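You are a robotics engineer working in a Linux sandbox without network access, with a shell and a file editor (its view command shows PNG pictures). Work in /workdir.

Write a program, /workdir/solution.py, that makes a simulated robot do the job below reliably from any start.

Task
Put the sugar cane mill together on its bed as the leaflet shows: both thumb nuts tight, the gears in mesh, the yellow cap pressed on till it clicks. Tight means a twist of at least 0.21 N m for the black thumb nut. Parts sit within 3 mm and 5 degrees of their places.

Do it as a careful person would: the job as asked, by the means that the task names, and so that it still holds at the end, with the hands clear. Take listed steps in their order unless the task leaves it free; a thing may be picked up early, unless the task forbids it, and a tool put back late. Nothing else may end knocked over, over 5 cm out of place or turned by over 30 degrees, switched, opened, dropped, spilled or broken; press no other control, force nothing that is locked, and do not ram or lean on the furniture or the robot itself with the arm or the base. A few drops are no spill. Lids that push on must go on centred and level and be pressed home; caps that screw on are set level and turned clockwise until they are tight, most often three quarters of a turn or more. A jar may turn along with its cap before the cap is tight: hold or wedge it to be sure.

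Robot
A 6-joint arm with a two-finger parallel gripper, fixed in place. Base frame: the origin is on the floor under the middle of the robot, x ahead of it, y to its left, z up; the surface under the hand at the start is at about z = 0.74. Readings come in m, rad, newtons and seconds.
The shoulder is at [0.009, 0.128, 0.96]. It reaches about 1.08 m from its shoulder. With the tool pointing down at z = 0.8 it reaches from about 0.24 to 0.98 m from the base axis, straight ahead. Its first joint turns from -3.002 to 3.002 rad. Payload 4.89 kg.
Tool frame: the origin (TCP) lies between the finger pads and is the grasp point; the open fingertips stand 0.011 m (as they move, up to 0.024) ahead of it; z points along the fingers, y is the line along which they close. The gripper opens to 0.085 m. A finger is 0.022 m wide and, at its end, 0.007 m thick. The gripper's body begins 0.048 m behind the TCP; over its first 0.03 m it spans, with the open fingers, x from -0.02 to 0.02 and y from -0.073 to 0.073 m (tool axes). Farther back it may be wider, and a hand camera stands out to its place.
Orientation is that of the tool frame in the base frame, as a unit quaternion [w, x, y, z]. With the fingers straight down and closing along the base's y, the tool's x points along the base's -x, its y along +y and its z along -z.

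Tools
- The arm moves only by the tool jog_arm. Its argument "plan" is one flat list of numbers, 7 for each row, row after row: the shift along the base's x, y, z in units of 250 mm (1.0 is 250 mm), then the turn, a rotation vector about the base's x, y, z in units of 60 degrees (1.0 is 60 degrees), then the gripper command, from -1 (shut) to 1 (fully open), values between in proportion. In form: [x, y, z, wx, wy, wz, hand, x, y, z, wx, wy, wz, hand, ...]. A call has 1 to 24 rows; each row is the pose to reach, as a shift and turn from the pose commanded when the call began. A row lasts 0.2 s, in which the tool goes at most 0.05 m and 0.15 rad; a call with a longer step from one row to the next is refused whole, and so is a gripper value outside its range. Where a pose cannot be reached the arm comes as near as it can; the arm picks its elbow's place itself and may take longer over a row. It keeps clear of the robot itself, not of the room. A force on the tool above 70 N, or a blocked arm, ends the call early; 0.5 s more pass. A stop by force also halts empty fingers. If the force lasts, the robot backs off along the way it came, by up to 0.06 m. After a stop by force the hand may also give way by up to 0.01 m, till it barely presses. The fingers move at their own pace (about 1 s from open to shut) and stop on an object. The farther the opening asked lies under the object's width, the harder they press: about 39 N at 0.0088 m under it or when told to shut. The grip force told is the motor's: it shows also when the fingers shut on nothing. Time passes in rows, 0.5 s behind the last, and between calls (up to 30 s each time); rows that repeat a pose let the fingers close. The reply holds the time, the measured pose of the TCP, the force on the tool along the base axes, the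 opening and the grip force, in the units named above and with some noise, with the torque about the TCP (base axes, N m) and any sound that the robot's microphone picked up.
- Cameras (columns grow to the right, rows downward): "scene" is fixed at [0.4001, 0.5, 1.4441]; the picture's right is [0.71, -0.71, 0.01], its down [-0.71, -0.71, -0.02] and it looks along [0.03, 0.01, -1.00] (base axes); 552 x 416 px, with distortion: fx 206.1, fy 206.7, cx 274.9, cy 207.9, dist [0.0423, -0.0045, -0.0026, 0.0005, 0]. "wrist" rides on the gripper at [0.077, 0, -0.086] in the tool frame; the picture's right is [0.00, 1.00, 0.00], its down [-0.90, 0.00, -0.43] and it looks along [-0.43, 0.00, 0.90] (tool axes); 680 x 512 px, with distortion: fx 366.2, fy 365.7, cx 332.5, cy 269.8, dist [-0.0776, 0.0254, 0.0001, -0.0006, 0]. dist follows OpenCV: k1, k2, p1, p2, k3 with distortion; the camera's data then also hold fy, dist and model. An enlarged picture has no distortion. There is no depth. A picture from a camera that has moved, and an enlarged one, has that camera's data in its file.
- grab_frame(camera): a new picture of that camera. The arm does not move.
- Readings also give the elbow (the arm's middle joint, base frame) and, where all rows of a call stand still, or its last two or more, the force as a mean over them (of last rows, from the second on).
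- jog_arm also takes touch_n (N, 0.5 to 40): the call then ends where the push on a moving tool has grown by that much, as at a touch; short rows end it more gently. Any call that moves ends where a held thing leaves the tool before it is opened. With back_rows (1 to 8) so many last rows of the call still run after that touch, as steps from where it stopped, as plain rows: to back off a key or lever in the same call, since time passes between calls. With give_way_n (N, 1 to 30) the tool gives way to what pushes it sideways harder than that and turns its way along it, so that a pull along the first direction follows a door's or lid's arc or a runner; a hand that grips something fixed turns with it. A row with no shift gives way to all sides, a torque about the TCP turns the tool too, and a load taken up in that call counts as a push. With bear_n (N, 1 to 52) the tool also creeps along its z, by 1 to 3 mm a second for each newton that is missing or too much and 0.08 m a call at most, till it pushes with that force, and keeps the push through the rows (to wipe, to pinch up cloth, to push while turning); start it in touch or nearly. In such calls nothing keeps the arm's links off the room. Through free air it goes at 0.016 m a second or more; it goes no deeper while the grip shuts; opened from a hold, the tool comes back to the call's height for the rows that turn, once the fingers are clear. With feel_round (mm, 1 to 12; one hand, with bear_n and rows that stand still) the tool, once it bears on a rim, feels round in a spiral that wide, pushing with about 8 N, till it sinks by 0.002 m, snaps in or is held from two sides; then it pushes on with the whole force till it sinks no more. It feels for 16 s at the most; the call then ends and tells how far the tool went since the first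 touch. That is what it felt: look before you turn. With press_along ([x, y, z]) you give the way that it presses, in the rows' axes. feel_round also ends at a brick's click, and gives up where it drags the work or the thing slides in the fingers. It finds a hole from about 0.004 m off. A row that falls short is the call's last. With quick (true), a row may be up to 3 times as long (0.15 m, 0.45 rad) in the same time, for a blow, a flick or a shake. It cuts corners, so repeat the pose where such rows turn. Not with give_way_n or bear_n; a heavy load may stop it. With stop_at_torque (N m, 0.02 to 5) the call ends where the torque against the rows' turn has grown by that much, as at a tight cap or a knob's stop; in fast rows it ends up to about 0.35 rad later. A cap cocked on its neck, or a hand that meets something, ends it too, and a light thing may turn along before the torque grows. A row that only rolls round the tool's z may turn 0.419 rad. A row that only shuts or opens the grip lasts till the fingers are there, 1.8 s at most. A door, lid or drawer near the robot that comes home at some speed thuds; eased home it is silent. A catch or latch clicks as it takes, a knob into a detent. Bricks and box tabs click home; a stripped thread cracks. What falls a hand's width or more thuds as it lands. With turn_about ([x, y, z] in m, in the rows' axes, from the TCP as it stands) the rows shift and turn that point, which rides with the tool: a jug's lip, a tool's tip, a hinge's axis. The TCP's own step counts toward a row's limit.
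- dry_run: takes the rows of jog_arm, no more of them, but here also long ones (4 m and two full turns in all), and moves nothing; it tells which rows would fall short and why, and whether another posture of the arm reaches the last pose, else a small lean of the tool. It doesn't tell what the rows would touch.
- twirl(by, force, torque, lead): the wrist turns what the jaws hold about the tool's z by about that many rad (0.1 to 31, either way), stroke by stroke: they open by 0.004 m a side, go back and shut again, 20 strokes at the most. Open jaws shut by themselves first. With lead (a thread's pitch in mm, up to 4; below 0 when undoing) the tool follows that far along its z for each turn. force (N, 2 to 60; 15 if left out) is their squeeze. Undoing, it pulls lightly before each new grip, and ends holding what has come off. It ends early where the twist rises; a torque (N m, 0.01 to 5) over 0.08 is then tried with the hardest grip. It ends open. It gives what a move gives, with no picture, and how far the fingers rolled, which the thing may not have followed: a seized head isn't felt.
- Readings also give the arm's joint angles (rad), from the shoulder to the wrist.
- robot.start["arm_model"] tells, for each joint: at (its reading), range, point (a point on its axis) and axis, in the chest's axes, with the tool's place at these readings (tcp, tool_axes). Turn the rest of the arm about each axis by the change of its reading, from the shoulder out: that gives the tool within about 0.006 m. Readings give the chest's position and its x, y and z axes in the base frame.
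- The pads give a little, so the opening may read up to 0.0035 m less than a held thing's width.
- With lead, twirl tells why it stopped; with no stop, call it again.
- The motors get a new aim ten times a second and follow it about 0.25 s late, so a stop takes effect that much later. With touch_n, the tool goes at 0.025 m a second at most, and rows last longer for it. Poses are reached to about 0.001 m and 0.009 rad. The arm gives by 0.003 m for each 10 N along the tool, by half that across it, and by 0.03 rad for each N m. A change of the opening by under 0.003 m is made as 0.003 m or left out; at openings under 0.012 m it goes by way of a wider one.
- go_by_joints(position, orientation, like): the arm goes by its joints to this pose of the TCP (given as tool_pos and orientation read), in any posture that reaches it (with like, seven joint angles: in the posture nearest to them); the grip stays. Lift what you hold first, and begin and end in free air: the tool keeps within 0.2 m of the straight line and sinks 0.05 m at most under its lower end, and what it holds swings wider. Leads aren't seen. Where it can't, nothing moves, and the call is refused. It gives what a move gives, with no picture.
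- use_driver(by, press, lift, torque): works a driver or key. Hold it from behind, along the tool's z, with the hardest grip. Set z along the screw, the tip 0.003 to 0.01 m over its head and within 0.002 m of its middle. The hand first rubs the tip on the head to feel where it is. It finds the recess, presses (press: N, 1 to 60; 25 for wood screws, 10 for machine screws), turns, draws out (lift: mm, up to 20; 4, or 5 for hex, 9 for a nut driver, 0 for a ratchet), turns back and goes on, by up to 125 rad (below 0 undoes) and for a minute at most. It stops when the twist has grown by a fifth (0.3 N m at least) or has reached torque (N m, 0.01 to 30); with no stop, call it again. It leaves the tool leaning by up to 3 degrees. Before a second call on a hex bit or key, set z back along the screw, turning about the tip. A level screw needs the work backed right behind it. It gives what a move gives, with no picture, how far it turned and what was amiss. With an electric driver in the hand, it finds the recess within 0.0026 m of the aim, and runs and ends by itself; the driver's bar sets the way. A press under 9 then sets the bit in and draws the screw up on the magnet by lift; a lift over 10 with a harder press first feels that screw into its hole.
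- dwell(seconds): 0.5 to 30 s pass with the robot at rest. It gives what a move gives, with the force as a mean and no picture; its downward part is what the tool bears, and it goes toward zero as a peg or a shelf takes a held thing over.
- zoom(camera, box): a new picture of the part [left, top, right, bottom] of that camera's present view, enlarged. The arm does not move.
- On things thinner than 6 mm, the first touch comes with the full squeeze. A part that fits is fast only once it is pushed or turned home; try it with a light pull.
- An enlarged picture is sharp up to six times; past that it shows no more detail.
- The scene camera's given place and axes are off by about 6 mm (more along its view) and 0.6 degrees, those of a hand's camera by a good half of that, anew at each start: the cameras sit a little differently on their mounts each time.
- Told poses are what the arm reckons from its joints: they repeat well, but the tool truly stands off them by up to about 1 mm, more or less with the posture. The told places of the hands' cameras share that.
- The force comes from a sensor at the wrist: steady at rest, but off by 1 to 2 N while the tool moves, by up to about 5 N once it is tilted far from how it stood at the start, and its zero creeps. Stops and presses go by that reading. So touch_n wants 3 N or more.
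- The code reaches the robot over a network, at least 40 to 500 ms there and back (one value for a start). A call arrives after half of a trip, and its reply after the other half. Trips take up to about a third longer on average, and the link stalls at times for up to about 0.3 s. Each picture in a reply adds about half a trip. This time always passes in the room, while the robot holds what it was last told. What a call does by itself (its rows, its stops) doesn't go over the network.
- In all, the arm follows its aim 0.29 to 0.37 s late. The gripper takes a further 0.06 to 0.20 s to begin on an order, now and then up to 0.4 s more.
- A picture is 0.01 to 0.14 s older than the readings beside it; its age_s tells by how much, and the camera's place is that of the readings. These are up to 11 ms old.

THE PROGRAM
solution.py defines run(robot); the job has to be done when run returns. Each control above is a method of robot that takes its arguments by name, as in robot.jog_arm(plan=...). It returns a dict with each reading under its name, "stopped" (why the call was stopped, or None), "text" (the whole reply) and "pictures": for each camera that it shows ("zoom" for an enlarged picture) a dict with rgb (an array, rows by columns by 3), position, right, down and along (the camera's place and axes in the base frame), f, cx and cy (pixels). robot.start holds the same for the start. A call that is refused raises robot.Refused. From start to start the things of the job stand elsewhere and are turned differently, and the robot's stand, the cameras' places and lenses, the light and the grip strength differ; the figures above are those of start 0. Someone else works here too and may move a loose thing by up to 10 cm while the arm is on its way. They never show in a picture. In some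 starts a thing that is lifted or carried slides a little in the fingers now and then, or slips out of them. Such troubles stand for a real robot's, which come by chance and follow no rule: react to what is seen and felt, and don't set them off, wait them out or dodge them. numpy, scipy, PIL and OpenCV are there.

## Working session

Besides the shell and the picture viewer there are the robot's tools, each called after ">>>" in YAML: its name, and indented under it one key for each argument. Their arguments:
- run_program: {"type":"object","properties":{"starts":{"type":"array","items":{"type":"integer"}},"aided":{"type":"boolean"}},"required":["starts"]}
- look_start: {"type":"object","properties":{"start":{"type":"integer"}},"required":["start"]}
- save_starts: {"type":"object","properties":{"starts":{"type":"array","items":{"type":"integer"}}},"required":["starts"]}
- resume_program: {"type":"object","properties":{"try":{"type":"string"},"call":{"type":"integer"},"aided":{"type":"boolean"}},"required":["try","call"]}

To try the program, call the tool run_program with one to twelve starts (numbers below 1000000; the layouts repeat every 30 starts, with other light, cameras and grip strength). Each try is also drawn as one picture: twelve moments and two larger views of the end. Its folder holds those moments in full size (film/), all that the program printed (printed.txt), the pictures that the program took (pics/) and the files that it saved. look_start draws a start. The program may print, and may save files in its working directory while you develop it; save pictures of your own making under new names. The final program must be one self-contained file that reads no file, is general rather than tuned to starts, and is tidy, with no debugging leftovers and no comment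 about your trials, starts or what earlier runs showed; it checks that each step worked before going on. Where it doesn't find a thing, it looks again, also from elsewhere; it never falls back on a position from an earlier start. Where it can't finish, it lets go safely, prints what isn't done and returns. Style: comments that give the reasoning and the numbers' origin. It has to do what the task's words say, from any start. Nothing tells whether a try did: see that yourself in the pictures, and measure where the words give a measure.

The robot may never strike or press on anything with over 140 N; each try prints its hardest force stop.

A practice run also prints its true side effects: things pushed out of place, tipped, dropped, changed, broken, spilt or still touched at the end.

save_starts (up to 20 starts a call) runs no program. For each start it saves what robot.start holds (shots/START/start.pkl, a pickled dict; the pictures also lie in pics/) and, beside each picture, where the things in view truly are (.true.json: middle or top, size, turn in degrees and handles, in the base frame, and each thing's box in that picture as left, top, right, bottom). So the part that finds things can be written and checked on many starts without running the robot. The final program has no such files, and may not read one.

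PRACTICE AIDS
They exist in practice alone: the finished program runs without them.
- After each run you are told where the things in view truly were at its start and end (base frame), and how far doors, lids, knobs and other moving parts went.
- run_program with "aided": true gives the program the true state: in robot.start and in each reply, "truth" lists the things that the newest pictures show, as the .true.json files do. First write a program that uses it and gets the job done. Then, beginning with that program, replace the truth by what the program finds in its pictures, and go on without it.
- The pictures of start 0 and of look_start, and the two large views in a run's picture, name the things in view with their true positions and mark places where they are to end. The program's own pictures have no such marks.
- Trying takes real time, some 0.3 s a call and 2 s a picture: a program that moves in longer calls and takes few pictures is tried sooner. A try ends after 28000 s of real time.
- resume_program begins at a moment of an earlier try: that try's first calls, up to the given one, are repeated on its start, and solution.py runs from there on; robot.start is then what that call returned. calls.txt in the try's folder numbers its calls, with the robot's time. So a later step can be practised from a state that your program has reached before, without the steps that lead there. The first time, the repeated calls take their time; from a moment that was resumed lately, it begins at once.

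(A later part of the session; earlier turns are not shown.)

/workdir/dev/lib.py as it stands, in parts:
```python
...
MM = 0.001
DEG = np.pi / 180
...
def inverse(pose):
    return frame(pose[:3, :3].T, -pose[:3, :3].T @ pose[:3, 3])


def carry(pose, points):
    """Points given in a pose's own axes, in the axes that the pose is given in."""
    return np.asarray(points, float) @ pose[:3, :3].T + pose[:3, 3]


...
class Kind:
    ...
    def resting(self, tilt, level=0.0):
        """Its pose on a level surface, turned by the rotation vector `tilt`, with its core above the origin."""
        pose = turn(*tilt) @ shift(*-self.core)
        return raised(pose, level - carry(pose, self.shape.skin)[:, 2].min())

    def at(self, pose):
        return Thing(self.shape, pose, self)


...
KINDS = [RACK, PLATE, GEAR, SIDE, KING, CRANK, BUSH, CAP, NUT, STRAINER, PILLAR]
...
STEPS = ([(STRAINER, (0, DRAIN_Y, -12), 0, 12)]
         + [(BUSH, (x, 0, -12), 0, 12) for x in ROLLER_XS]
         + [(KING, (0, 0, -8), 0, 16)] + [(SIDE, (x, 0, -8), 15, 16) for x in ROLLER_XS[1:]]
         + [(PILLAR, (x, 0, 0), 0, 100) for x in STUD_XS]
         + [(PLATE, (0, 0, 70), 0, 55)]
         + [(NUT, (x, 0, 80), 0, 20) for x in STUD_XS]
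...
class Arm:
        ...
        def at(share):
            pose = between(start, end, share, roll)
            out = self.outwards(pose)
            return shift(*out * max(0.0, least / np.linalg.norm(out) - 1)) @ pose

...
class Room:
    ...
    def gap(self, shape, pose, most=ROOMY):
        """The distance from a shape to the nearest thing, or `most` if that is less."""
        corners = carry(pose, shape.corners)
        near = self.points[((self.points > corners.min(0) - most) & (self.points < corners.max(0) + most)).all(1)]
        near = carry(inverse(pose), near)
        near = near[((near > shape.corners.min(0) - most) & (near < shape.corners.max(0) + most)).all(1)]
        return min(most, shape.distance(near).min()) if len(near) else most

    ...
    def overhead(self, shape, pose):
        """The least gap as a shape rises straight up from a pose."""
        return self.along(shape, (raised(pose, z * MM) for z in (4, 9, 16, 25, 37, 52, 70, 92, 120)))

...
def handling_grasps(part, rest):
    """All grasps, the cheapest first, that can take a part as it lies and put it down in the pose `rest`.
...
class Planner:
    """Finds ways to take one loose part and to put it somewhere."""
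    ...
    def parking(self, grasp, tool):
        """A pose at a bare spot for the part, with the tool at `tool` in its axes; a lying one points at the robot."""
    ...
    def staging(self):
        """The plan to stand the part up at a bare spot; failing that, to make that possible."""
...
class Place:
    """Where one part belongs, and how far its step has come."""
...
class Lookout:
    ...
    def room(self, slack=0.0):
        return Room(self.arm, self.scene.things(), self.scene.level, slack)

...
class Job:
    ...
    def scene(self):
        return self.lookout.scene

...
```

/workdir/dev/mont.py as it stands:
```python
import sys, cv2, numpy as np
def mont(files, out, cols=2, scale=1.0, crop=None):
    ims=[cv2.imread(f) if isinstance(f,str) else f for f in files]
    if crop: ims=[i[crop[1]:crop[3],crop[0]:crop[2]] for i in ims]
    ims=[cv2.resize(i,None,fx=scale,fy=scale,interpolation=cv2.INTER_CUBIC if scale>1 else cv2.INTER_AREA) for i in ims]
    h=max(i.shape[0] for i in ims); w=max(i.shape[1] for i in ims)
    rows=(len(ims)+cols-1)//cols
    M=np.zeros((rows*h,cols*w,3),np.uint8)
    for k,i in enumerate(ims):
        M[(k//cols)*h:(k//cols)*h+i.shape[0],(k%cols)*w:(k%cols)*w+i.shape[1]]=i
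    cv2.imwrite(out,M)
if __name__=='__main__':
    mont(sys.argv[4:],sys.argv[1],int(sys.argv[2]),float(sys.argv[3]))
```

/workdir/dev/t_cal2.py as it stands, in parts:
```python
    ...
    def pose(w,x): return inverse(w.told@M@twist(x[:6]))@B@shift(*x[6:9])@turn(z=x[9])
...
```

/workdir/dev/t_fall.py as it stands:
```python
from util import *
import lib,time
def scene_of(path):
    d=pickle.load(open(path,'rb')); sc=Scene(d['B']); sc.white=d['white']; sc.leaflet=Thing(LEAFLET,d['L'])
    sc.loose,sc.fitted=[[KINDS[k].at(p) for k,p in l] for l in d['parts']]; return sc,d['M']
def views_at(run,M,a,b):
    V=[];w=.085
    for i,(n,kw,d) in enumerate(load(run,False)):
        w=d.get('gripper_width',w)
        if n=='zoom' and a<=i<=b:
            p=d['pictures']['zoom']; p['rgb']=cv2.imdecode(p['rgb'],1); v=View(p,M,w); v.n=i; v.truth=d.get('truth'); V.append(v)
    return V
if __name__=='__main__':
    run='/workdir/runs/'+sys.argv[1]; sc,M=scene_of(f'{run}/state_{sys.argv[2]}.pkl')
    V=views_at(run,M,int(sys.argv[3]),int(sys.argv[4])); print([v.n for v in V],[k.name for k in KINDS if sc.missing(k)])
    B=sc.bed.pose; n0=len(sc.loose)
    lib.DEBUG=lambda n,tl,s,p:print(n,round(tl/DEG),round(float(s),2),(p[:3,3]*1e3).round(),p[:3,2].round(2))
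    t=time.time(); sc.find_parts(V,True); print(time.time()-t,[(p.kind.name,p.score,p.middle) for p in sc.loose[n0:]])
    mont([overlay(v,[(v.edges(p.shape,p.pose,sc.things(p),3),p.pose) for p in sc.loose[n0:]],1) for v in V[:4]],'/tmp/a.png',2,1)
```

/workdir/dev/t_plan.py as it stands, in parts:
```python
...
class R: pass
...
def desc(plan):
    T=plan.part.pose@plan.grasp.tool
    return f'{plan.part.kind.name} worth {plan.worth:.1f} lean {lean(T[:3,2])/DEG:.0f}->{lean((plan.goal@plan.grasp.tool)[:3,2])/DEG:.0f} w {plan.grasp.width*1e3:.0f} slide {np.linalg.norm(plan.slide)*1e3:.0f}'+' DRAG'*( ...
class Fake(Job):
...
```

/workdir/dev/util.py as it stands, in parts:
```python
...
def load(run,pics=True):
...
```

>>> run_program:
  starts: [31,35,36,39]
  aided: true

```text
start 31: the program ran to its end; ended at 1615 s after 469 calls; force stops 0; side effects: none; picture: runs/018_start31/film.png
truly, at the start (base frame, m): brass bush middle [0.525, 0.691, 0.75], turned 26.0 degrees; pale side roller middle [0.296, 0.847, 0.763], turned 137.0 degrees; red gear middle [0.665, 0.512, 0.751], turned -118.0 degrees; brass bush middle [0.107, 0.595, 0.75], turned 119.0 degrees; dark king roller middle [0.058, 0.709, 0.806], turned 14.0 degrees; red gear middle [0.641, 0.345, 0.751], turned 176.0 degrees; brass bush middle [0.34, 0.477, 0.75], turned 77.0 degrees; pale side roller middle [0.299, 0.531, 0.794], turned 13.0 degrees; red gear middle [0.518, 0.21, 0.751], turned 22.0 degrees; juice strainer middle [0.104, 0.988, 0.75], turned -112.0 degrees; spacer pillar middle [0.19, 0.605, 0.775], turned -13.0 degrees; spacer pillar middle [0.174, 0.714, 0.775], turned -113.0 degrees; green top plate middle [0.82, 0.301, 0.745], turned -120.0 degrees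; mill crank middle [0.377, 0.355, 0.769], turned 0.0 degrees; black thumb nut middle [0.42, 0.455, 0.747], turned 8.0 degrees; black thumb nut middle [0.577, 0.46, 0.747], turned -91.0 degrees
truly, at the end (base frame, m): pale side roller middle [0.474, 0.545, 0.82], turned -120.0 degrees; red gear middle [0.439, 0.58, 0.865], turned -135.0 degrees; dark king roller middle [0.439, 0.58, 0.832], turned -45.0 degrees; red gear middle [0.403, 0.615, 0.865], turned -119.0 degrees; pale side roller middle [0.403, 0.616, 0.82], turned -120.0 degrees; red gear middle [0.474, 0.545, 0.865], turned 60.0 degrees; juice strainer middle [0.402, 0.543, 0.772], turned -142.0 degrees; spacer pillar middle [0.364, 0.655, 0.809], turned -13.0 degrees; spacer pillar middle [0.513, 0.505, 0.809], turned -173.0 degrees; green top plate middle [0.439, 0.58, 0.849], turned -45.0 degrees; mill crank middle [0.477, 0.541, 0.905], turned -45.0 degrees; black thumb nut middle [0.364, 0.654, 0.861], turned -6.0 degrees; black thumb nut middle [0.513, 0.506, 0.861], turned -178.0 degrees; yellow crank cap middle [0.439, 0.58, 0.897], turned 65.0 degrees; mill leaflet middle [0.699, 0.713, 0.873], turned -46.0 degrees
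gear: the gear is no longer where it was
gear: it is no longer where it was
The mill is together: nuts tight, cap clicked on.
time 1614.9 calls 469

start 35: the program ran to its end; ended at 923 s after 223 calls; force stops 0; side effects: none; picture: runs/018_start35/film.png
truly, at the start (base frame, m): brass bush middle [0.702, 0.192, 0.75], turned -145.0 degrees; pale side roller middle [0.731, 0.388, 0.794], turned 15.0 degrees; red gear middle [0.946, -0.285, 0.751], turned -98.0 degrees; brass bush middle [0.682, -0.01, 0.75], turned -117.0 degrees; dark king roller middle [0.977, 0.382, 0.763], turned -93.0 degrees; red gear middle [0.697, -0.239, 0.751], turned 141.0 degrees; brass bush middle [0.928, 0.081, 0.75], turned -172.0 degrees; pale side roller middle [0.953, -0.093, 0.794], turned 155.0 degrees; red gear middle [0.71, -0.484, 0.751], turned -163.0 degrees; juice strainer middle [0.617, 0.103, 0.75], turned -89.0 degrees; spacer pillar middle [0.788, 0.193, 0.775], turned 9.0 degrees; spacer pillar middle [0.916, 0.004, 0.775], turned 76.0 degrees; green top plate middle [1.003, -0.415, 0.745], turned -8.0 degrees; mill crank middle [0.629, 0.284, 0.769], turned -82.0 degrees; black thumb nut middle [0.663, -0.118, 0.747], turned -56.0 degrees; black thumb nut middle [0.631, -0.355, 0.747], turned 178.0 degrees
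truly, at the end (base frame, m): brass bush middle [0.821, 0.0, 0.772], turned -115.0 degrees; pale side roller middle [0.731, 0.388, 0.794], turned 15.0 degrees; red gear middle [0.946, -0.285, 0.751], turned -98.0 degrees; brass bush middle [0.853, -0.066, 0.787], turned -114.0 degrees; dark king roller middle [0.977, 0.382, 0.763], turned -93.0 degrees; red gear middle [0.697, -0.239, 0.751], turned 141.0 degrees; brass bush middle [0.82, -0.051, 0.772], turned -171.0 degrees; pale side roller middle [0.953, -0.093, 0.794], turned 155.0 degrees; red gear middle [0.71, -0.484, 0.751], turned -163.0 degrees; juice strainer middle [0.768, -0.05, 0.772], turned -105.0 degrees; spacer pillar middle [0.788, 0.193, 0.775], turned 9.0 degrees; spacer pillar middle [0.916, 0.004, 0.775], turned 76.0 degrees; green top plate middle [1.003, -0.415, 0.745], turned -8.0 degrees; mill crank middle [0.629, 0.284, 0.769], turned -82.0 degrees; black thumb nut middle [0.663, -0.118, 0.747], turned -56.0 degrees; black thumb nut middle [0.631, -0.355, 0.747], turned 178.0 degrees
bush: a move ended early: stopped in row 11: the held thing left the tool; the commanded pose is now the measured one
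bush: there is no room to take it
bush: there is no room to take it
bush: there is no room to take it
bush: there is no room to take it
bush: there is no room to take it
bush: there is no room to take it
bush: there is no room to take it
bush: there is no room to take it
bush: there is no room to take it
bush: there is no room to take it
Giving up. bush: no success in 10 goes
Not fitted: bush, king roller, side roller, side roller, pillar, pillar, top plate, thumb nut, thumb nut, gear, gear, gear, crank, cap
time 923.0 calls 223

start 36: the program ran to its end; ended at 1334 s after 441 calls; force stops 0; side effects: none; picture: runs/018_start36/film.png
truly, at the start (base frame, m): brass bush middle [0.117, 0.617, 0.75], turned 50.0 degrees; pale side roller middle [0.194, 0.736, 0.794], turned -20.0 degrees; red gear middle [0.467, 0.314, 0.751], turned -165.0 degrees; brass bush middle [0.476, 0.642, 0.75], turned 100.0 degrees; dark king roller middle [0.215, 0.587, 0.806], turned -116.0 degrees; red gear middle [0.789, 0.243, 0.751], turned -6.0 degrees; brass bush middle [0.306, 0.608, 0.75], turned -36.0 degrees; pale side roller middle [0.381, 0.834, 0.794], turned 103.0 degrees; red gear middle [0.537, 0.207, 0.751], turned 163.0 degrees; juice strainer middle [0.5, 0.727, 0.75], turned 140.0 degrees; spacer pillar middle [0.371, 0.926, 0.775], turned -108.0 degrees; spacer pillar middle [0.173, 0.663, 0.775], turned 13.0 degrees; green top plate middle [0.719, 0.413, 0.745], turned 171.0 degrees; mill crank middle [0.443, 0.468, 0.769], turned -112.0 degrees; black thumb nut middle [0.548, 0.368, 0.747], turned -5.0 degrees; black thumb nut middle [0.577, 0.124, 0.747], turned 30.0 degrees
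truly, at the end (base frame, m): pale side roller middle [0.439, 0.58, 0.82], turned -120.0 degrees; red gear middle [0.474, 0.544, 0.865], turned -135.0 degrees; dark king roller middle [0.474, 0.545, 0.832], turned -135.0 degrees; red gear middle [0.509, 0.509, 0.865], turned -30.0 degrees; pale side roller middle [0.509, 0.509, 0.82], turned -120.0 degrees; red gear middle [0.439, 0.58, 0.865], turned 150.0 degrees; juice strainer middle [0.437, 0.508, 0.772], turned 124.0 degrees; spacer pillar middle [0.548, 0.47, 0.809], turned -18.0 degrees; spacer pillar middle [0.4, 0.619, 0.809], turned 13.0 degrees; green top plate middle [0.474, 0.544, 0.849], turned -45.0 degrees; mill crank middle [0.512, 0.506, 0.905], turned -45.0 degrees; black thumb nut middle [0.4, 0.619, 0.861], turned -9.0 degrees; black thumb nut middle [0.548, 0.47, 0.861], turned 36.0 degrees; yellow crank cap middle [0.474, 0.545, 0.897], turned 69.0 degrees; mill leaflet middle [0.691, 0.749, 0.873], turned -44.0 degrees; roller rack middle [0.269, 0.792, 0.749], turned -45.0 degrees
The mill is together: nuts tight, cap clicked on.
time 1333.8 calls 441

start 39: the program ran to its end; ended at 1869 s after 674 calls; force stops 0; side effects: none; picture: runs/018_start39/film.png
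truly, at the start (base frame, m): pale side roller middle [0.521, 0.804, 0.763], turned 133.0 degrees; red gear middle [0.711, 0.617, 0.751], turned -35.0 degrees; brass bush middle [0.212, 0.673, 0.75], turned 130.0 degrees; dark king roller middle [0.234, 0.984, 0.806], turned 18.0 degrees; red gear middle [0.826, 0.32, 0.751], turned -49.0 degrees; brass bush middle [0.417, 0.529, 0.75], turned -112.0 degrees; pale side roller middle [0.253, 0.709, 0.794], turned 49.0 degrees; red gear middle [0.726, 0.256, 0.751], turned 30.0 degrees; juice strainer middle [0.405, 0.642, 0.75], turned 26.0 degrees; spacer pillar middle [0.198, 0.855, 0.775], turned 67.0 degrees; spacer pillar middle [0.293, 0.492, 0.775], turned 48.0 degrees; green top plate middle [0.946, 0.374, 0.745], turned -31.0 degrees; mill crank middle [0.508, 0.423, 0.769], turned 101.0 degrees; black thumb nut middle [0.795, 0.508, 0.747], turned 29.0 degrees; black thumb nut middle [0.59, 0.357, 0.747], turned 138.0 degrees; yellow crank cap middle [0.684, 0.334, 0.748], turned 157.0 degrees
truly, at the end (base frame, m): pale side roller middle [0.615, 0.544, 0.82], turned -30.0 degrees; red gear middle [0.711, 0.617, 0.751], turned -35.0 degrees; dark king roller middle [0.579, 0.58, 0.832], turned -45.0 degrees; red gear middle [0.826, 0.32, 0.751], turned -49.0 degrees; pale side roller middle [0.544, 0.615, 0.82], turned -30.0 degrees; red gear middle [0.726, 0.256, 0.751], turned 30.0 degrees; juice strainer middle [0.542, 0.543, 0.772], turned -19.0 degrees; spacer pillar middle [0.505, 0.654, 0.809], turned 60.0 degrees; spacer pillar middle [0.293, 0.492, 0.775], turned 48.0 degrees; green top plate middle [0.946, 0.374, 0.745], turned -31.0 degrees; mill crank middle [0.508, 0.423, 0.769],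 turned 101.0 degrees; black thumb nut middle [0.795, 0.508, 0.747], turned 29.0 degrees; black thumb nut middle [0.59, 0.357, 0.747], turned 138.0 degrees; yellow crank cap middle [0.684, 0.334, 0.748], turned 157.0 degrees; roller rack middle [0.374, 0.82, 0.749], turned -48.0 degrees
pillar: none was found
pillar: none was found
pillar: none was found
pillar: none was found
pillar: none was found
pillar: none was found
pillar: none was found
pillar: none was found
pillar: none was found
pillar: none was found
Giving up. pillar: no success in 10 goes
Not fitted: pillar, top plate, thumb nut, thumb nut, gear, gear, gear, crank, cap
time 1869.1 calls 674
```

```bash
cd /workdir; ls runs | tail -5; grep -n "" runs/018_start35/trace.txt | sed -n 1,200p | cut -c1-190 | awk 'NR>28' | head -70
```

```text
017_start2
018_start31
018_start35
018_start36
018_start39
29:[  70    195]       confirm bush 0.93 [-0.   0.   0.1 -0.  -0.   0. ]
30:[  73    200]    grip -> (27.9, 28.3, array([-0.2,  0.4,  0.2, -0.2, -0.1,  0.1]))
31:[  74    203]       ** jog_arm None stopped in row 11: the held thing left the tool; the commanded pose is now the measured one
32:[  74    203]   !! carry_over a move ended early: stopped in row 11: the held thing left the tool; the commanded pose is now the measured one
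33:[  74    203]   !! go_at a move ended early: stopped in row 11: the held thing left the tool; the commanded pose is now the measured one
34:[  76    206] go_at bush 
35:[  79    211]       on_place bush 0.15 [ 0.6  0.5  1.7 -0.  -0.  -0. ]
36:[  79    211] take_stock [ 0. -0. 25.] 
37:[  85    226]       confirm gear 0.59 [ 0. -0. -0. -0. -0.  0.]
38:[  85    226]       confirm side roller 0.78 [ 0.4 -0.5  0.  -0.1  0.  -0.7]
39:[  85    226]       confirm bush 0.85 [ 0.2  0.2 -0.3 -0.  -0.   0. ]
40:[  85    226]       confirm thumb nut 0.86 [-0.2  0.1  0.   0.  -0.  -0. ]
41:[  85    226]       confirm pillar 0.73 [ 0.4 -0.7 -0.2 -0.  -0.  -0. ]
42:[  92    255]       confirm study [(0.82, 165), (0.82, 165), (0.46, 0), (0.43, 147)] 0.85 [-1.1 -0.2  0.1  0.4  4.7 -0. ]
43:[  92    255]    check -> (True, '<bush [16. 33. 14.] tilt 165>')
44:[  92    255]    take_stock -> []
45:[  92    255] inspect <bush [-131.  108.  -24.] tilt 0> 
46:[  95    291]       confirm pillar 0.7 [-0.3  0.4 -0.  -0.1 -0.   0. ]
47:[  96    291]       confirm bush 0.93 [-0.   0.8 -0.   0.  -0.1 -0. ]
48:[  96    291]    check -> (True, '<bush [-132.  108.  -24.] tilt 0>')
49:[  96    291] take <bush at [-132.  108.  -24.] worth 6.0 lean 0 w 28 open 40 slide 0 lifts True goal_up True> 
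50:[  99    298]       confirm bush 0.92 [-0.1 -0.1  0.1 -0.  -0.1  0. ]
51:[ 102    303]    grip -> (27.6, 26.4, array([-0.3,  0. ,  0.2, -0.1, -0.4,  0.1]))
52:[ 104    308]       in hand [0.94, 0.91, 0.89] 0.94 [ 0.1  0.1  0.  -0.1  0.  -0.1]
53:[ 106    312]    carry_over -> [-0.2 -0.2  4.4 -0.  -0.1  0.1]
54:[ 107    315]       touch after 16.3 of 18.9 at 3 N
55:[ 107    315]    lower -> (True, array([ 0.3, -0.2,  0.1, -0. , -0.1,  0.1]))
56:[ 111    321]       on_place bush 0.94 [-0.   0.3  0.2  0.1 -0.  -0. ]
57:[ 111    321] go_at bush 
58:[ 111    321] inspect <bush [-242. -118.  -24.] tilt 0> 
59:[ 113    325]       confirm crank 0.81 [-0.1  0.2 -0.  -0.   0.  -0.3]
60:[ 113    325]       confirm pillar 0.74 [ 0.2  0.3  0.1 -0.   0.   0. ]
61:[ 114    325]       confirm bush 0.93 [ 0.2  0.2 -0.1  0.  -0.1 -0. ]
62:[ 114    325]    check -> (True, '<bush [-242. -118.  -24.] tilt 0>')
63:[ 114    325] take <bush at [-242. -118.  -24.] worth 6.0 lean 0 w 28 open 40 slide 0 lifts True goal_up True> 
64:[ 117    330]       confirm bush 0.94 [-0.4  0.1  0.1 -0.  -0.1  0. ]
65:[ 120    335]    grip -> (27.6, 27.8, array([-0.4, -0. , -0.2, -0.3, -0.1,  0.1]))
66:[ 122    340]       in hand [0.94, 0.91, 0.89] 0.94 [ 0.2  0.1  0.1 -0.  -0.1  0.1]
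67:[ 124    344]    carry_over -> [0.5 0.3 3.6 0.2 0.  0.3]
68:[ 125    348]       touch after 16.0 of 18.1 at 3 N
69:[ 125    348]    lower -> (True, array([ 0.5,  0.3, -0.4,  0.2,  0. ,  0.3]))
70:[ 129    353]       on_place bush 0.93 [-0.2  0.3  0.4 -0.   0.   0. ]
71:[ 129    353] go_at bush 
72:[ 129    353] inspect <bush [16. 33. 14.] tilt 165> 
73:[ 131    357]       confirm gear 0.55 [-0.2 -0.5 -0.   0.  -0.   0.2]
74:[ 131    357]       confirm side roller 0.71 [ 0.1  0.2  0.   0.  -0.1  6.5]
75:[ 131    357]       confirm pillar 0.74 [ 0.3 -0.3  0.  -0.   0.   0. ]
76:[ 137    375]       confirm study [(0.83, 165), (0.81, 165), (0.45, 0)] 0.86 [ 0.1  0.3 -0.1  0.  -0.1 -0. ]
77:[ 137    375]    check -> (True, '<bush [16. 33. 14.] tilt 165>')
78:[ 137    375] make_way <bush [16. 33. 14.] tilt 165> 0.0015 
79:[ 137    375] make_way <bush [16. 33. 14.] tilt 165> 0.0002 
80:[ 137    375]   !! go_at there is no room to take it
81:[ 137    375] go_at bush 
82:[ 137    375] inspect <bush [16. 33. 14.] tilt 165> 
83:[ 139    408]       confirm gear 0.47 [-0.1  0.1 -0.   0.  -0.  -0.2]
84:[ 139    408]       confirm side roller 0.75 [-0.1  0.2 -0.   0.  -0.  -6.5]
85:[ 139    408]       confirm pillar 0.61 [-0.2  0.1  0.   0.   0.   0. ]
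86:[ 145    426]       confirm study [(0.83, 165), (0.81, 164)] 0.86 [-0.1 -0.  -0.2 -0.4  0.  -1.7]
87:[ 145    426]    check -> (True, '<bush [16. 33. 14.] tilt 165>')
88:[ 145    426] make_way <bush [16. 33. 14.] tilt 165> 0.0015 
89:[ 145    426] make_way <bush [16. 33. 14.] tilt 165> 0.0002 
90:[ 145    426]   !! go_at there is no room to take it
91:[ 145    426] go_at bush 
92:[ 145    426] inspect <bush [16. 33. 14.] tilt 165> 
93:[ 149    468]       confirm side roller 0.76 [-0.1  0.1 -0.   0.1 -0.   3.9]
94:[ 149    468]       confirm pillar 0.75 [-0.2 -0.6  0.  -0.  -0.  -0. ]
95:[ 157    496]       confirm study [(0.8, 165), (0.77, 164), (0.43, 20)] 0.83 [-0.2 -0.2  0.1  0.2 -0.2  0.6]
96:[ 157    496]    check -> (True, '<bush [16. 33. 14.] tilt 165>')
97:[ 157    496] make_way <bush [16. 33. 14.] tilt 165> 0.0015 
98:[ 157    496] make_way <bush [16. 33. 14.] tilt 165> 0.0002 
```

```bash
cd /workdir; sed -n 1,30p runs/018_start39/trace.txt | cut -c1-190; grep -n "take_stock\|survey" runs/018_start39/trace.txt | head -20; cat dev/t_show.py
```

```text
[  18     44] take_stock 
[  18     44] survey 
[  40    131]       confirm study [(0.61, 90), (0.61, 90), (0.57, 89), (0.46, 97)] 0.64 [-0.5 -0.1  0.3  0.   0.1 -0. ]
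[  40    131]    check -> (True, '<side roller [-199.  115.  -11.] tilt 90>')
[  43    169]       confirm pillar 0.86 [ 0.2  0.5  0.1 -0.1  0.   0. ]
[  43    169]    check -> (True, '<pillar [-464.  -74.    1.] tilt 0>')
[  43    169] survey 
[  63    208]    take_stock -> ['pillar']
[  63    208]    set_up -> (array([-1.46,  1.46, -1.33, -0.15,  0.11, -0.09]), array([578.6 , 580.53, 773.25,   0.  ,   0.  , -44.88]))
[  63    208] inspect <side roller [-199.  115.  -11.] tilt 90> 
[  65    232]       confirm bush 0.78 [ 0.2  0.4 -0.  -0.  -0.   0. ]
[  71    252]       confirm study [(0.61, 90), (0.61, 90), (0.58, 89), (0.46, 96)] 0.64 [-0.1 -0.   0.1 -0.1 -0.1 -0. ]
[  71    252]    check -> (True, '<side roller [-199.  115.  -11.] tilt 90>')
[  71    252] make_way <side roller [-199.  115.  -11.] tilt 90> 0.0015 
[  71    252] take <side roller at [-199.  115.  -11.] worth 5.8 lean 10 w 46 open 58 slide 0 lifts True goal_up False> 
[  74    290]       confirm side roller 0.71 [ 0.6  0.5  0.1  0.3  0.  -0. ]
[  77    300]    grip -> (44.8, 20.6, array([ 0.1, -0.6,  0. ,  0.1, -0.2,  0.1]))
[  77    300] put_down [-556. -155.  -11.] 
[  80    310]       in hand [0.81, 0.75, 0.69] 0.81 [ 0.2 -0.   0.   0.   0.1  0.1]
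[  82    315]    carry_over -> [-3.5  0.6  1.1  0.1  0.1 -0.1]
[  83    317]       touch after 3.3 of 11.5 at 3.0 N
[  85    322] go_at strainer 
[  85    322] inspect <strainer [-168.  -80.  -23.] tilt 0> 
[  89    332]       confirm bush 0.88 [ 0.5  0.4 -0.  -0.  -0.  -0. ]
[  90    332]       confirm strainer 0.88 [0.  0.8 0.  0.  0.  0. ]
[  90    332]    check -> (True, '<strainer [-168.  -79.  -23.] tilt 0>')
[  90    332] take <strainer at [-168.  -79.  -23.] worth 5.8 lean 0 w 38 open 45 slide 0 lifts True goal_up True> 
[  93    340]       confirm strainer 0.85 [ 0.  -0.  -0.  -0.  -0.1  0. ]
[  96    346]    grip -> (38.0, 22.3, array([ 0.2, -0.1, -0. , -0.1, -0.4, -0.3]))
[  98    351]       in hand [0.94, 0.88, 0.86] 0.94 [ 0.2  0.2 -0.1 -0.1 -0.   0.1]
1:[  18     44] take_stock 
2:[  18     44] survey 
7:[  43    169] survey 
8:[  63    208]    take_stock -> ['pillar']
168:[ 299    870] take_stock 
169:[ 299    870] survey 
170:[ 315    904] survey 
171:[ 335    947]    take_stock -> ['pillar']
174:[ 335    947] take_stock 
175:[ 335    947] survey 
176:[ 351    999] survey 
177:[ 371   1043]    take_stock -> ['pillar']
180:[ 371   1043] take_stock 
181:[ 371   1043] survey 
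182:[ 387   1095] survey 
183:[ 407   1138]    take_stock -> ['pillar']
186:[ 407   1138] take_stock 
187:[ 407   1138] survey 
188:[ 423   1187] survey 
191:[ 451   1271]    take_stock -> ['pillar']
from t_fall import *
run='/workdir/runs/'+sys.argv[1]; M=pickle.load(open(sorted(glob.glob(run+'/state_*'))[0],'rb'))['M']
ims=[]
for a in sys.argv[3:]:
    lo,hi=map(int,a.split('-'))
    for v in views_at(run,M,lo,hi):
        im=v.rgb[...,::-1].copy(); k=float(sys.argv[2])
        im=cv2.resize(cv2.getRectSubPix(im,(int(680*k),int(512*k)),(340,256)),(510,384),interpolation=cv2.INTER_CUBIC); im=(255*(im/255.)**.7).astype(np.uint8)
        cv2.putText(im,str(v.n),(2,14),0,.5,(255,0,0),1); ims.append(im)
mont(ims,'/tmp/a.png',3,1)
```

```bash
cd /workdir/dev; cat t_fall.py util.py | head -80; python3 t_show.py 018_start39 1 18-34; cp /tmp/a.png /tmp/b.png; python3 t_show.py 018_start35 0.8 86-92
```

```text
from util import *
import lib,time
def scene_of(path):
    d=pickle.load(open(path,'rb')); sc=Scene(d['B']); sc.white=d['white']; sc.leaflet=Thing(LEAFLET,d['L'])
    sc.loose,sc.fitted=[[KINDS[k].at(p) for k,p in l] for l in d['parts']]; return sc,d['M']
def views_at(run,M,a,b):
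    V=[];w=.085
    for i,(n,kw,d) in enumerate(load(run,False)):
        w=d.get('gripper_width',w)
        if n=='zoom' and a<=i<=b:
            p=d['pictures']['zoom']; p['rgb']=cv2.imdecode(p['rgb'],1); v=View(p,M,w); v.n=i; v.truth=d.get('truth'); V.append(v)
    return V
if __name__=='__main__':
    run='/workdir/runs/'+sys.argv[1]; sc,M=scene_of(f'{run}/state_{sys.argv[2]}.pkl')
    V=views_at(run,M,int(sys.argv[3]),int(sys.argv[4])); print([v.n for v in V],[k.name for k in KINDS if sc.missing(k)])
    B=sc.bed.pose; n0=len(sc.loose)
    lib.DEBUG=lambda n,tl,s,p:print(n,round(tl/DEG),round(float(s),2),(p[:3,3]*1e3).round(),p[:3,2].round(2))
    t=time.time(); sc.find_parts(V,True); print(time.time()-t,[(p.kind.name,p.score,p.middle) for p in sc.loose[n0:]])
    mont([overlay(v,[(v.edges(p.shape,p.pose,sc.things(p),3),p.pose) for p in sc.loose[n0:]],1) for v in V[:4]],'/tmp/a.png',2,1)
import sys,pickle,glob; sys.path.insert(0,'/workdir/dev')
from lib import *
from mont import mont
np.set_printoptions(precision=2,suppress=True,linewidth=200)
def load(run,pics=True):
    if not str(run).startswith('/'): run=glob.glob(f'/workdir/runs/{int(run):03d}_*')[0]
    out=[]; f=open(run+'/rec.pkl','rb')
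    while True:
        try: n,kw,d=pickle.load(f)
        except EOFError: return out
        if pics and d.get('pictures'):
            for v in d['pictures'].values(): v['rgb']=cv2.imdecode(v['rgb'],1)
        out.append((n,kw,d))
def overlay(view,items,k=1.5,gamma=0.8):
    im=cv2.resize((255*(view.rgb[...,::-1]/255.)**gamma).astype(np.uint8),None,fx=k,fy=k,interpolation=cv2.INTER_CUBIC)
    for it in items:
        E,pose=it[:2]; col=it[2] if len(it)>2 else (255,0,255)
        if isinstance(E,Shape): E=view.edges(E,pose)
        for u in view.pixels(carry(pose,E[:,:3])): cv2.circle(im,tuple(np.round(((u+.5)*k-.5)*16).astype(int).tolist()),14,col,-1,cv2.LINE_AA,4)
    return im
def views_of(run,mount=np.eye(4)):
    V=[];w=0.085
    for n,kw,d in load(run):
        w=d.get('gripper_width',w)
        if n=='zoom': v=View(d['pictures']['zoom'],mount,w); v.w=w; v.truth=d.get('truth'); V.append(v)
    return V
def survey_of(s):
    import os
    if os.path.exists(f'/workdir/runs/012_start{s}'):
        M,B,n=pickle.load(open(f'/workdir/runs/012_start{s}/cal.pkl','rb')); V=views_of(f'/workdir/runs/012_start{s}',M)
        return V[-n:],B,V
    M,B=pickle.load(open('/workdir/dev/cal7c.pkl','rb'))[s]
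    V=views_of(f'/workdir/runs/007_start{s}',M)
    return V[-15:-7],B,V
def cases(run,what):
    C=[c for c in pickle.load(open(f'/workdir/runs/{run}/cases.pkl','rb')) if c['what']==what]
    for c in C:
        c['view']=View({**c['meta'],'rgb':cv2.imread(c['pic'])[...,::-1].copy()},c['M'],c['opening']); c['kind']=KINDS[c['kind']]
        c['things']=[Thing(BED,p) if k=='bed' else Thing(LEAFLET,p) if k=='leaflet' else KINDS[k].at(p) for k,p in c['things']]
    return C
def six(T): return six_of(T)/np.r_[[MM]*3,[DEG]*3]
def near_truth(c,p): return min(c['truth'],key=lambda t:np.linalg.norm(np.array(t['centre'])-p))
```

View /tmp/b.png

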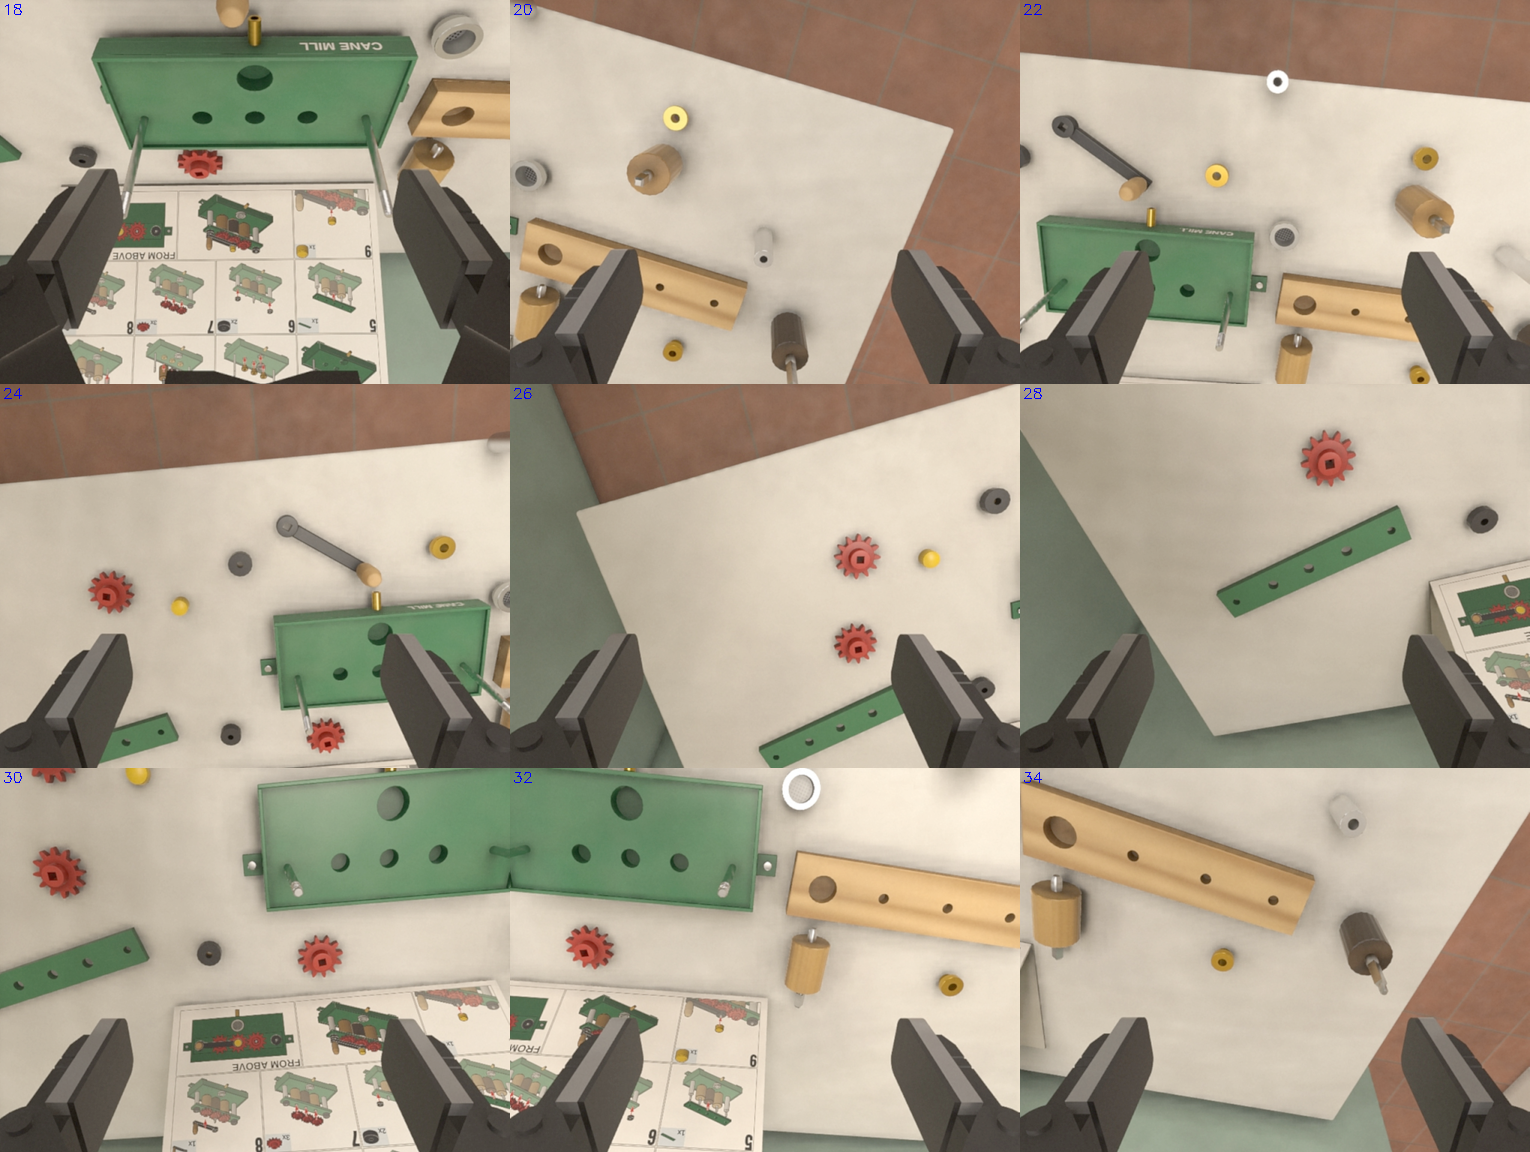

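View /tmp/a.png

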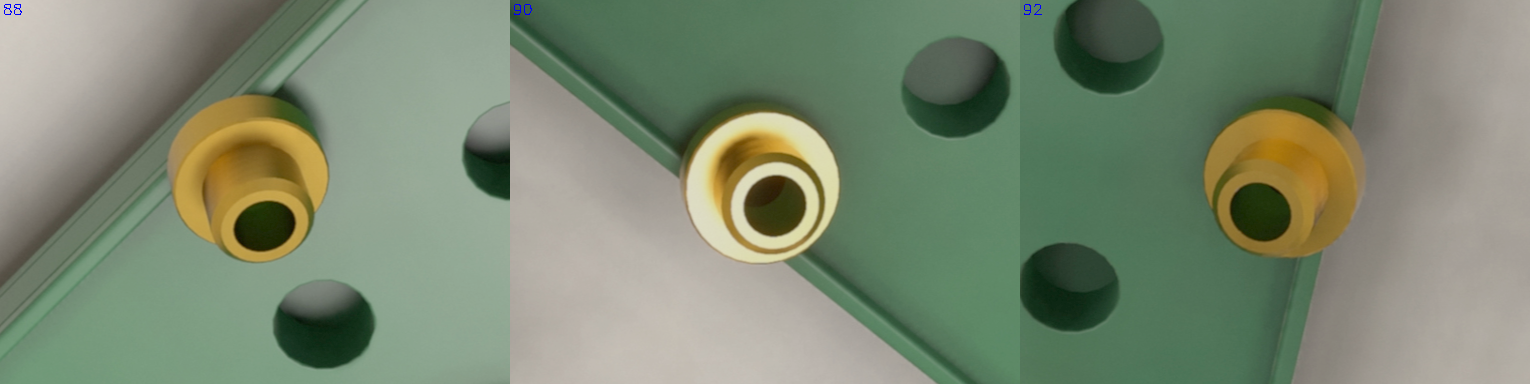

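```bash
cd /workdir/dev; cat > t_state.py <<'E'
"""planner on a saved state: RUN STATE KIND"""
from t_plan import *
from t_fall import scene_of
def job_at(run,n):
    f=open(f'/workdir/runs/{run}/rec.pkl','rb'); _,kw,d=pickle.load(f)
    for v in d['pictures'].values(): v['rgb']=cv2.imdecode(v['rgb'],1)
    r=R(); r.start=d; r.Refused=KeyError; J=Fake(r); J.lookout.scene,M=scene_of(f'/workdir/runs/{run}/state_{n}.pkl')
    J.places=[Place(J.scene.bed.pose,*s) for s in STEPS]; return J
if __name__=='__main__':
    J=job_at(sys.argv[1],sys.argv[2]); sc=J.scene
    for part in [p for p in sc.loose if p.kind.name.startswith(sys.argv[3])]:
        P=Planner(J.arm,sc,part,.2*MM); print(part.middle,part.pose[:3,2],'gap',P.room.gap(part.shape,part.pose),'overhead',P.room.overhead(part.shape,part.pose),'slides',len(P.slides))
        for tilt in (0,20,40,60,70,90,180):
            G=list(handling_grasps(part,part.kind.resting((0,tilt*DEG,0),sc.level))); ok=[p for p in map(P.pick,G) if p]
            print(tilt,len(G),len(ok),sum(P.parking(p.grasp,p.grasp.tool) is not None for p in ok[:5]))
        t=time.time(); plan=P.staging(); print(plan and desc(plan),time.time()-t)
E
ls ../runs/018_start35/state_*; python3 t_state.py 018_start35 137 bush
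python3 - <<'E'
from util import *
import json
lo=[]
for s in range(20):
    B,L,parts=pickle.load(open(f'/workdir/dev/scene_{s}.pkl','rb'))
    T=[t for f in glob.glob(f'/workdir/shots/{s}/pics/*.true.json') for t in (lambda d:d if isinstance(d,list) else d.get('things',[]))(json.load(open(f)))]
    P=np.array([carry(inverse(B),t.get('centre') or t.get('middle')) for t in T if 'leaflet' not in t['name']] or [[0,0,0]])
    Q=np.array([carry(inverse(B),KINDS[k].at(p).middle) for k,p in parts]); P=np.vstack([P,Q])
    print(s,(P.min(0)[:2]*1e3).round(),(P.max(0)[:2]*1e3).round())
E
```

```text
../runs/018_start35/state_111.pkl
../runs/018_start35/state_129.pkl
../runs/018_start35/state_137.pkl
../runs/018_start35/state_145.pkl
../runs/018_start35/state_157.pkl
../runs/018_start35/state_166.pkl
../runs/018_start35/state_175.pkl
../runs/018_start35/state_184.pkl
../runs/018_start35/state_192.pkl
../runs/018_start35/state_204.pkl
../runs/018_start35/state_213.pkl
../runs/018_start35/state_222.pkl
../runs/018_start35/state_45.pkl
../runs/018_start35/state_64.pkl
[ 0.85 -0.07  0.79] [ 0.26 -0.01 -0.96] gap 0.00027808550803522583 overhead 0.0041331290651359645 slides 1
0 0 0 0
20 0 0 0
40 0 0 0
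60 0 0 0
70 0 0 0
90 28 0 0
180 80 33 5
None 1.4883091449737549
0 [-420. -230.] [388. 136.]
1 [-525. -224.] [468. 141.]Traceback (most recent call last):
  File "<stdin>", line 5, in <module>
FileNotFoundError: [Errno 2] No such file or directory: '/workdir/dev/scene_2.pkl'
```

```bash
cd /workdir; grep -n "left the tool\|left the fingers\|no longer\|thud" runs/01[3458]_*/trace.txt | grep -v "!! carry_over\|!! take" | cut -c1-170; echo; grep -h "in hand" runs/018_*/trace.txt | awk -F'[][]' '{print $6}' | awk '{m=0; for(i=1;i<=6;i++){v=$i<0?-$i:$i; if(v>m)m=v} if(m>1.5)print}' | head -20; grep -n "!!" runs/018_start31/trace.txt runs/018_start36/trace.txt | cut -c1-160
```

```text
runs/013_start16/trace.txt:110:[ 186    405]   !! go_at it is no longer where it was
runs/013_start16/trace.txt:283:[ 448    968]       ** jog_arm thud stopped in row 8: the held thing left the tool; the commanded pose is now the measured one
runs/013_start16/trace.txt:285:[ 448    968]   !! go_at a move ended early: stopped in row 8: the held thing left the tool; the commanded pose is now the measured one
runs/013_start16/trace.txt:345:[ 538   1445]       ** jog_arm None stopped in row 6: the held thing left the tool; the commanded pose is now the measured one
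runs/013_start16/trace.txt:347:[ 538   1445]   !! go_at a move ended early: stopped in row 6: the held thing left the tool; the commanded pose is now the measured one
runs/013_start16/trace.txt:374:[ 581   1528]       ** jog_arm None stopped in row 5: the held thing left the tool; the commanded pose is now the measured one
runs/013_start16/trace.txt:376:[ 581   1528]   !! go_at a move ended early: stopped in row 5: the held thing left the tool; the commanded pose is now the measured one
runs/013_start4/trace.txt:22:[  50    153]   !! make_way the crank is no longer where it was
runs/013_start4/trace.txt:32:[  57    189]   !! make_way the crank is no longer where it was
runs/013_start4/trace.txt:44:[  64    226]   !! make_way the crank is no longer where it was
runs/013_start4/trace.txt:54:[  71    271]   !! make_way the crank is no longer where it was
runs/013_start4/trace.txt:66:[  78    310]   !! make_way the crank is no longer where it was
runs/013_start4/trace.txt:76:[  85    344]   !! make_way the crank is no longer where it was
runs/013_start4/trace.txt:86:[  92    377]   !! make_way the crank is no longer where it was
runs/013_start4/trace.txt:97:[  99    411]   !! make_way the crank is no longer where it was
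runs/013_start4/trace.txt:107:[ 106    446]   !! make_way the crank is no longer where it was
runs/013_start4/trace.txt:119:[ 113    479]   !! make_way the crank is no longer where it was
runs/015_start0/trace.txt:220:[ 342    927]       ** jog_arm None stopped in row 15: the held thing left the tool; the commanded pose is now the measured one
runs/015_start0/trace.txt:222:[ 342    927]   !! put_down a move ended early: stopped in row 15: the held thing left the tool; the commanded pose is now the measured one
runs/015_start0/trace.txt:223:[ 342    927]   !! make_way a move ended early: stopped in row 15: the held thing left the tool; the commanded pose is now the measured one
runs/015_start0/trace.txt:224:[ 342    927]   !! go_at a move ended early: stopped in row 15: the held thing left the tool; the commanded pose is now the measured one
runs/015_start0/trace.txt:291:[ 443   1291]       ** jog_arm thud stopped in row 12: the held thing left the tool; the commanded pose is now the measured one
runs/015_start0/trace.txt:293:[ 443   1291]   !! go_at a move ended early: stopped in row 12: the held thing left the tool; the commanded pose is now the measured one
runs/015_start17/trace.txt:14:[  42    108]   !! go_at the strainer is no longer where it was
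runs/015_start17/trace.txt:22:[  55    138]   !! go_at it is no longer where it was
runs/015_start17/trace.txt:266:[ 396   1179]       ** jog_arm None stopped in row 6: the held thing left the tool; the commanded pose is now the measured one
runs/015_start17/trace.txt:268:[ 396   1179]   !! go_at a move ended early: stopped in row 6: the held thing left the tool; the commanded pose is now the measured one
runs/015_start4/trace.txt:200:[ 303    644]       ** jog_arm None stopped in row 8: the held thing left the tool; the commanded pose is now the measured one
runs/015_start4/trace.txt:202:[ 303    644]   !! go_at a move ended early: stopped in row 8: the held thing left the tool; the commanded pose is now the measured one
runs/018_start31/trace.txt:252:[ 392   1386]   !! go_at the gear is no longer where it was
runs/018_start31/trace.txt:263:[ 411   1453]   !! go_at it is no longer where it was
runs/018_start35/trace.txt:31:[  74    203]       ** jog_arm None stopped in row 11: the held thing left the tool; the commanded pose is now the measured one
runs/018_start35/trace.txt:33:[  74    203]   !! go_at a move ended early: stopped in row 11: the held thing left the tool; the commanded pose is now the measured one

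runs/018_start31/trace.txt:251:[ 392   1386]   !! take the gear is no longer where it was
runs/018_start31/trace.txt:252:[ 392   1386]   !! go_at the gear is no longer where it was
runs/018_start31/trace.txt:263:[ 411   1453]   !! go_at it is no longer where it was
```

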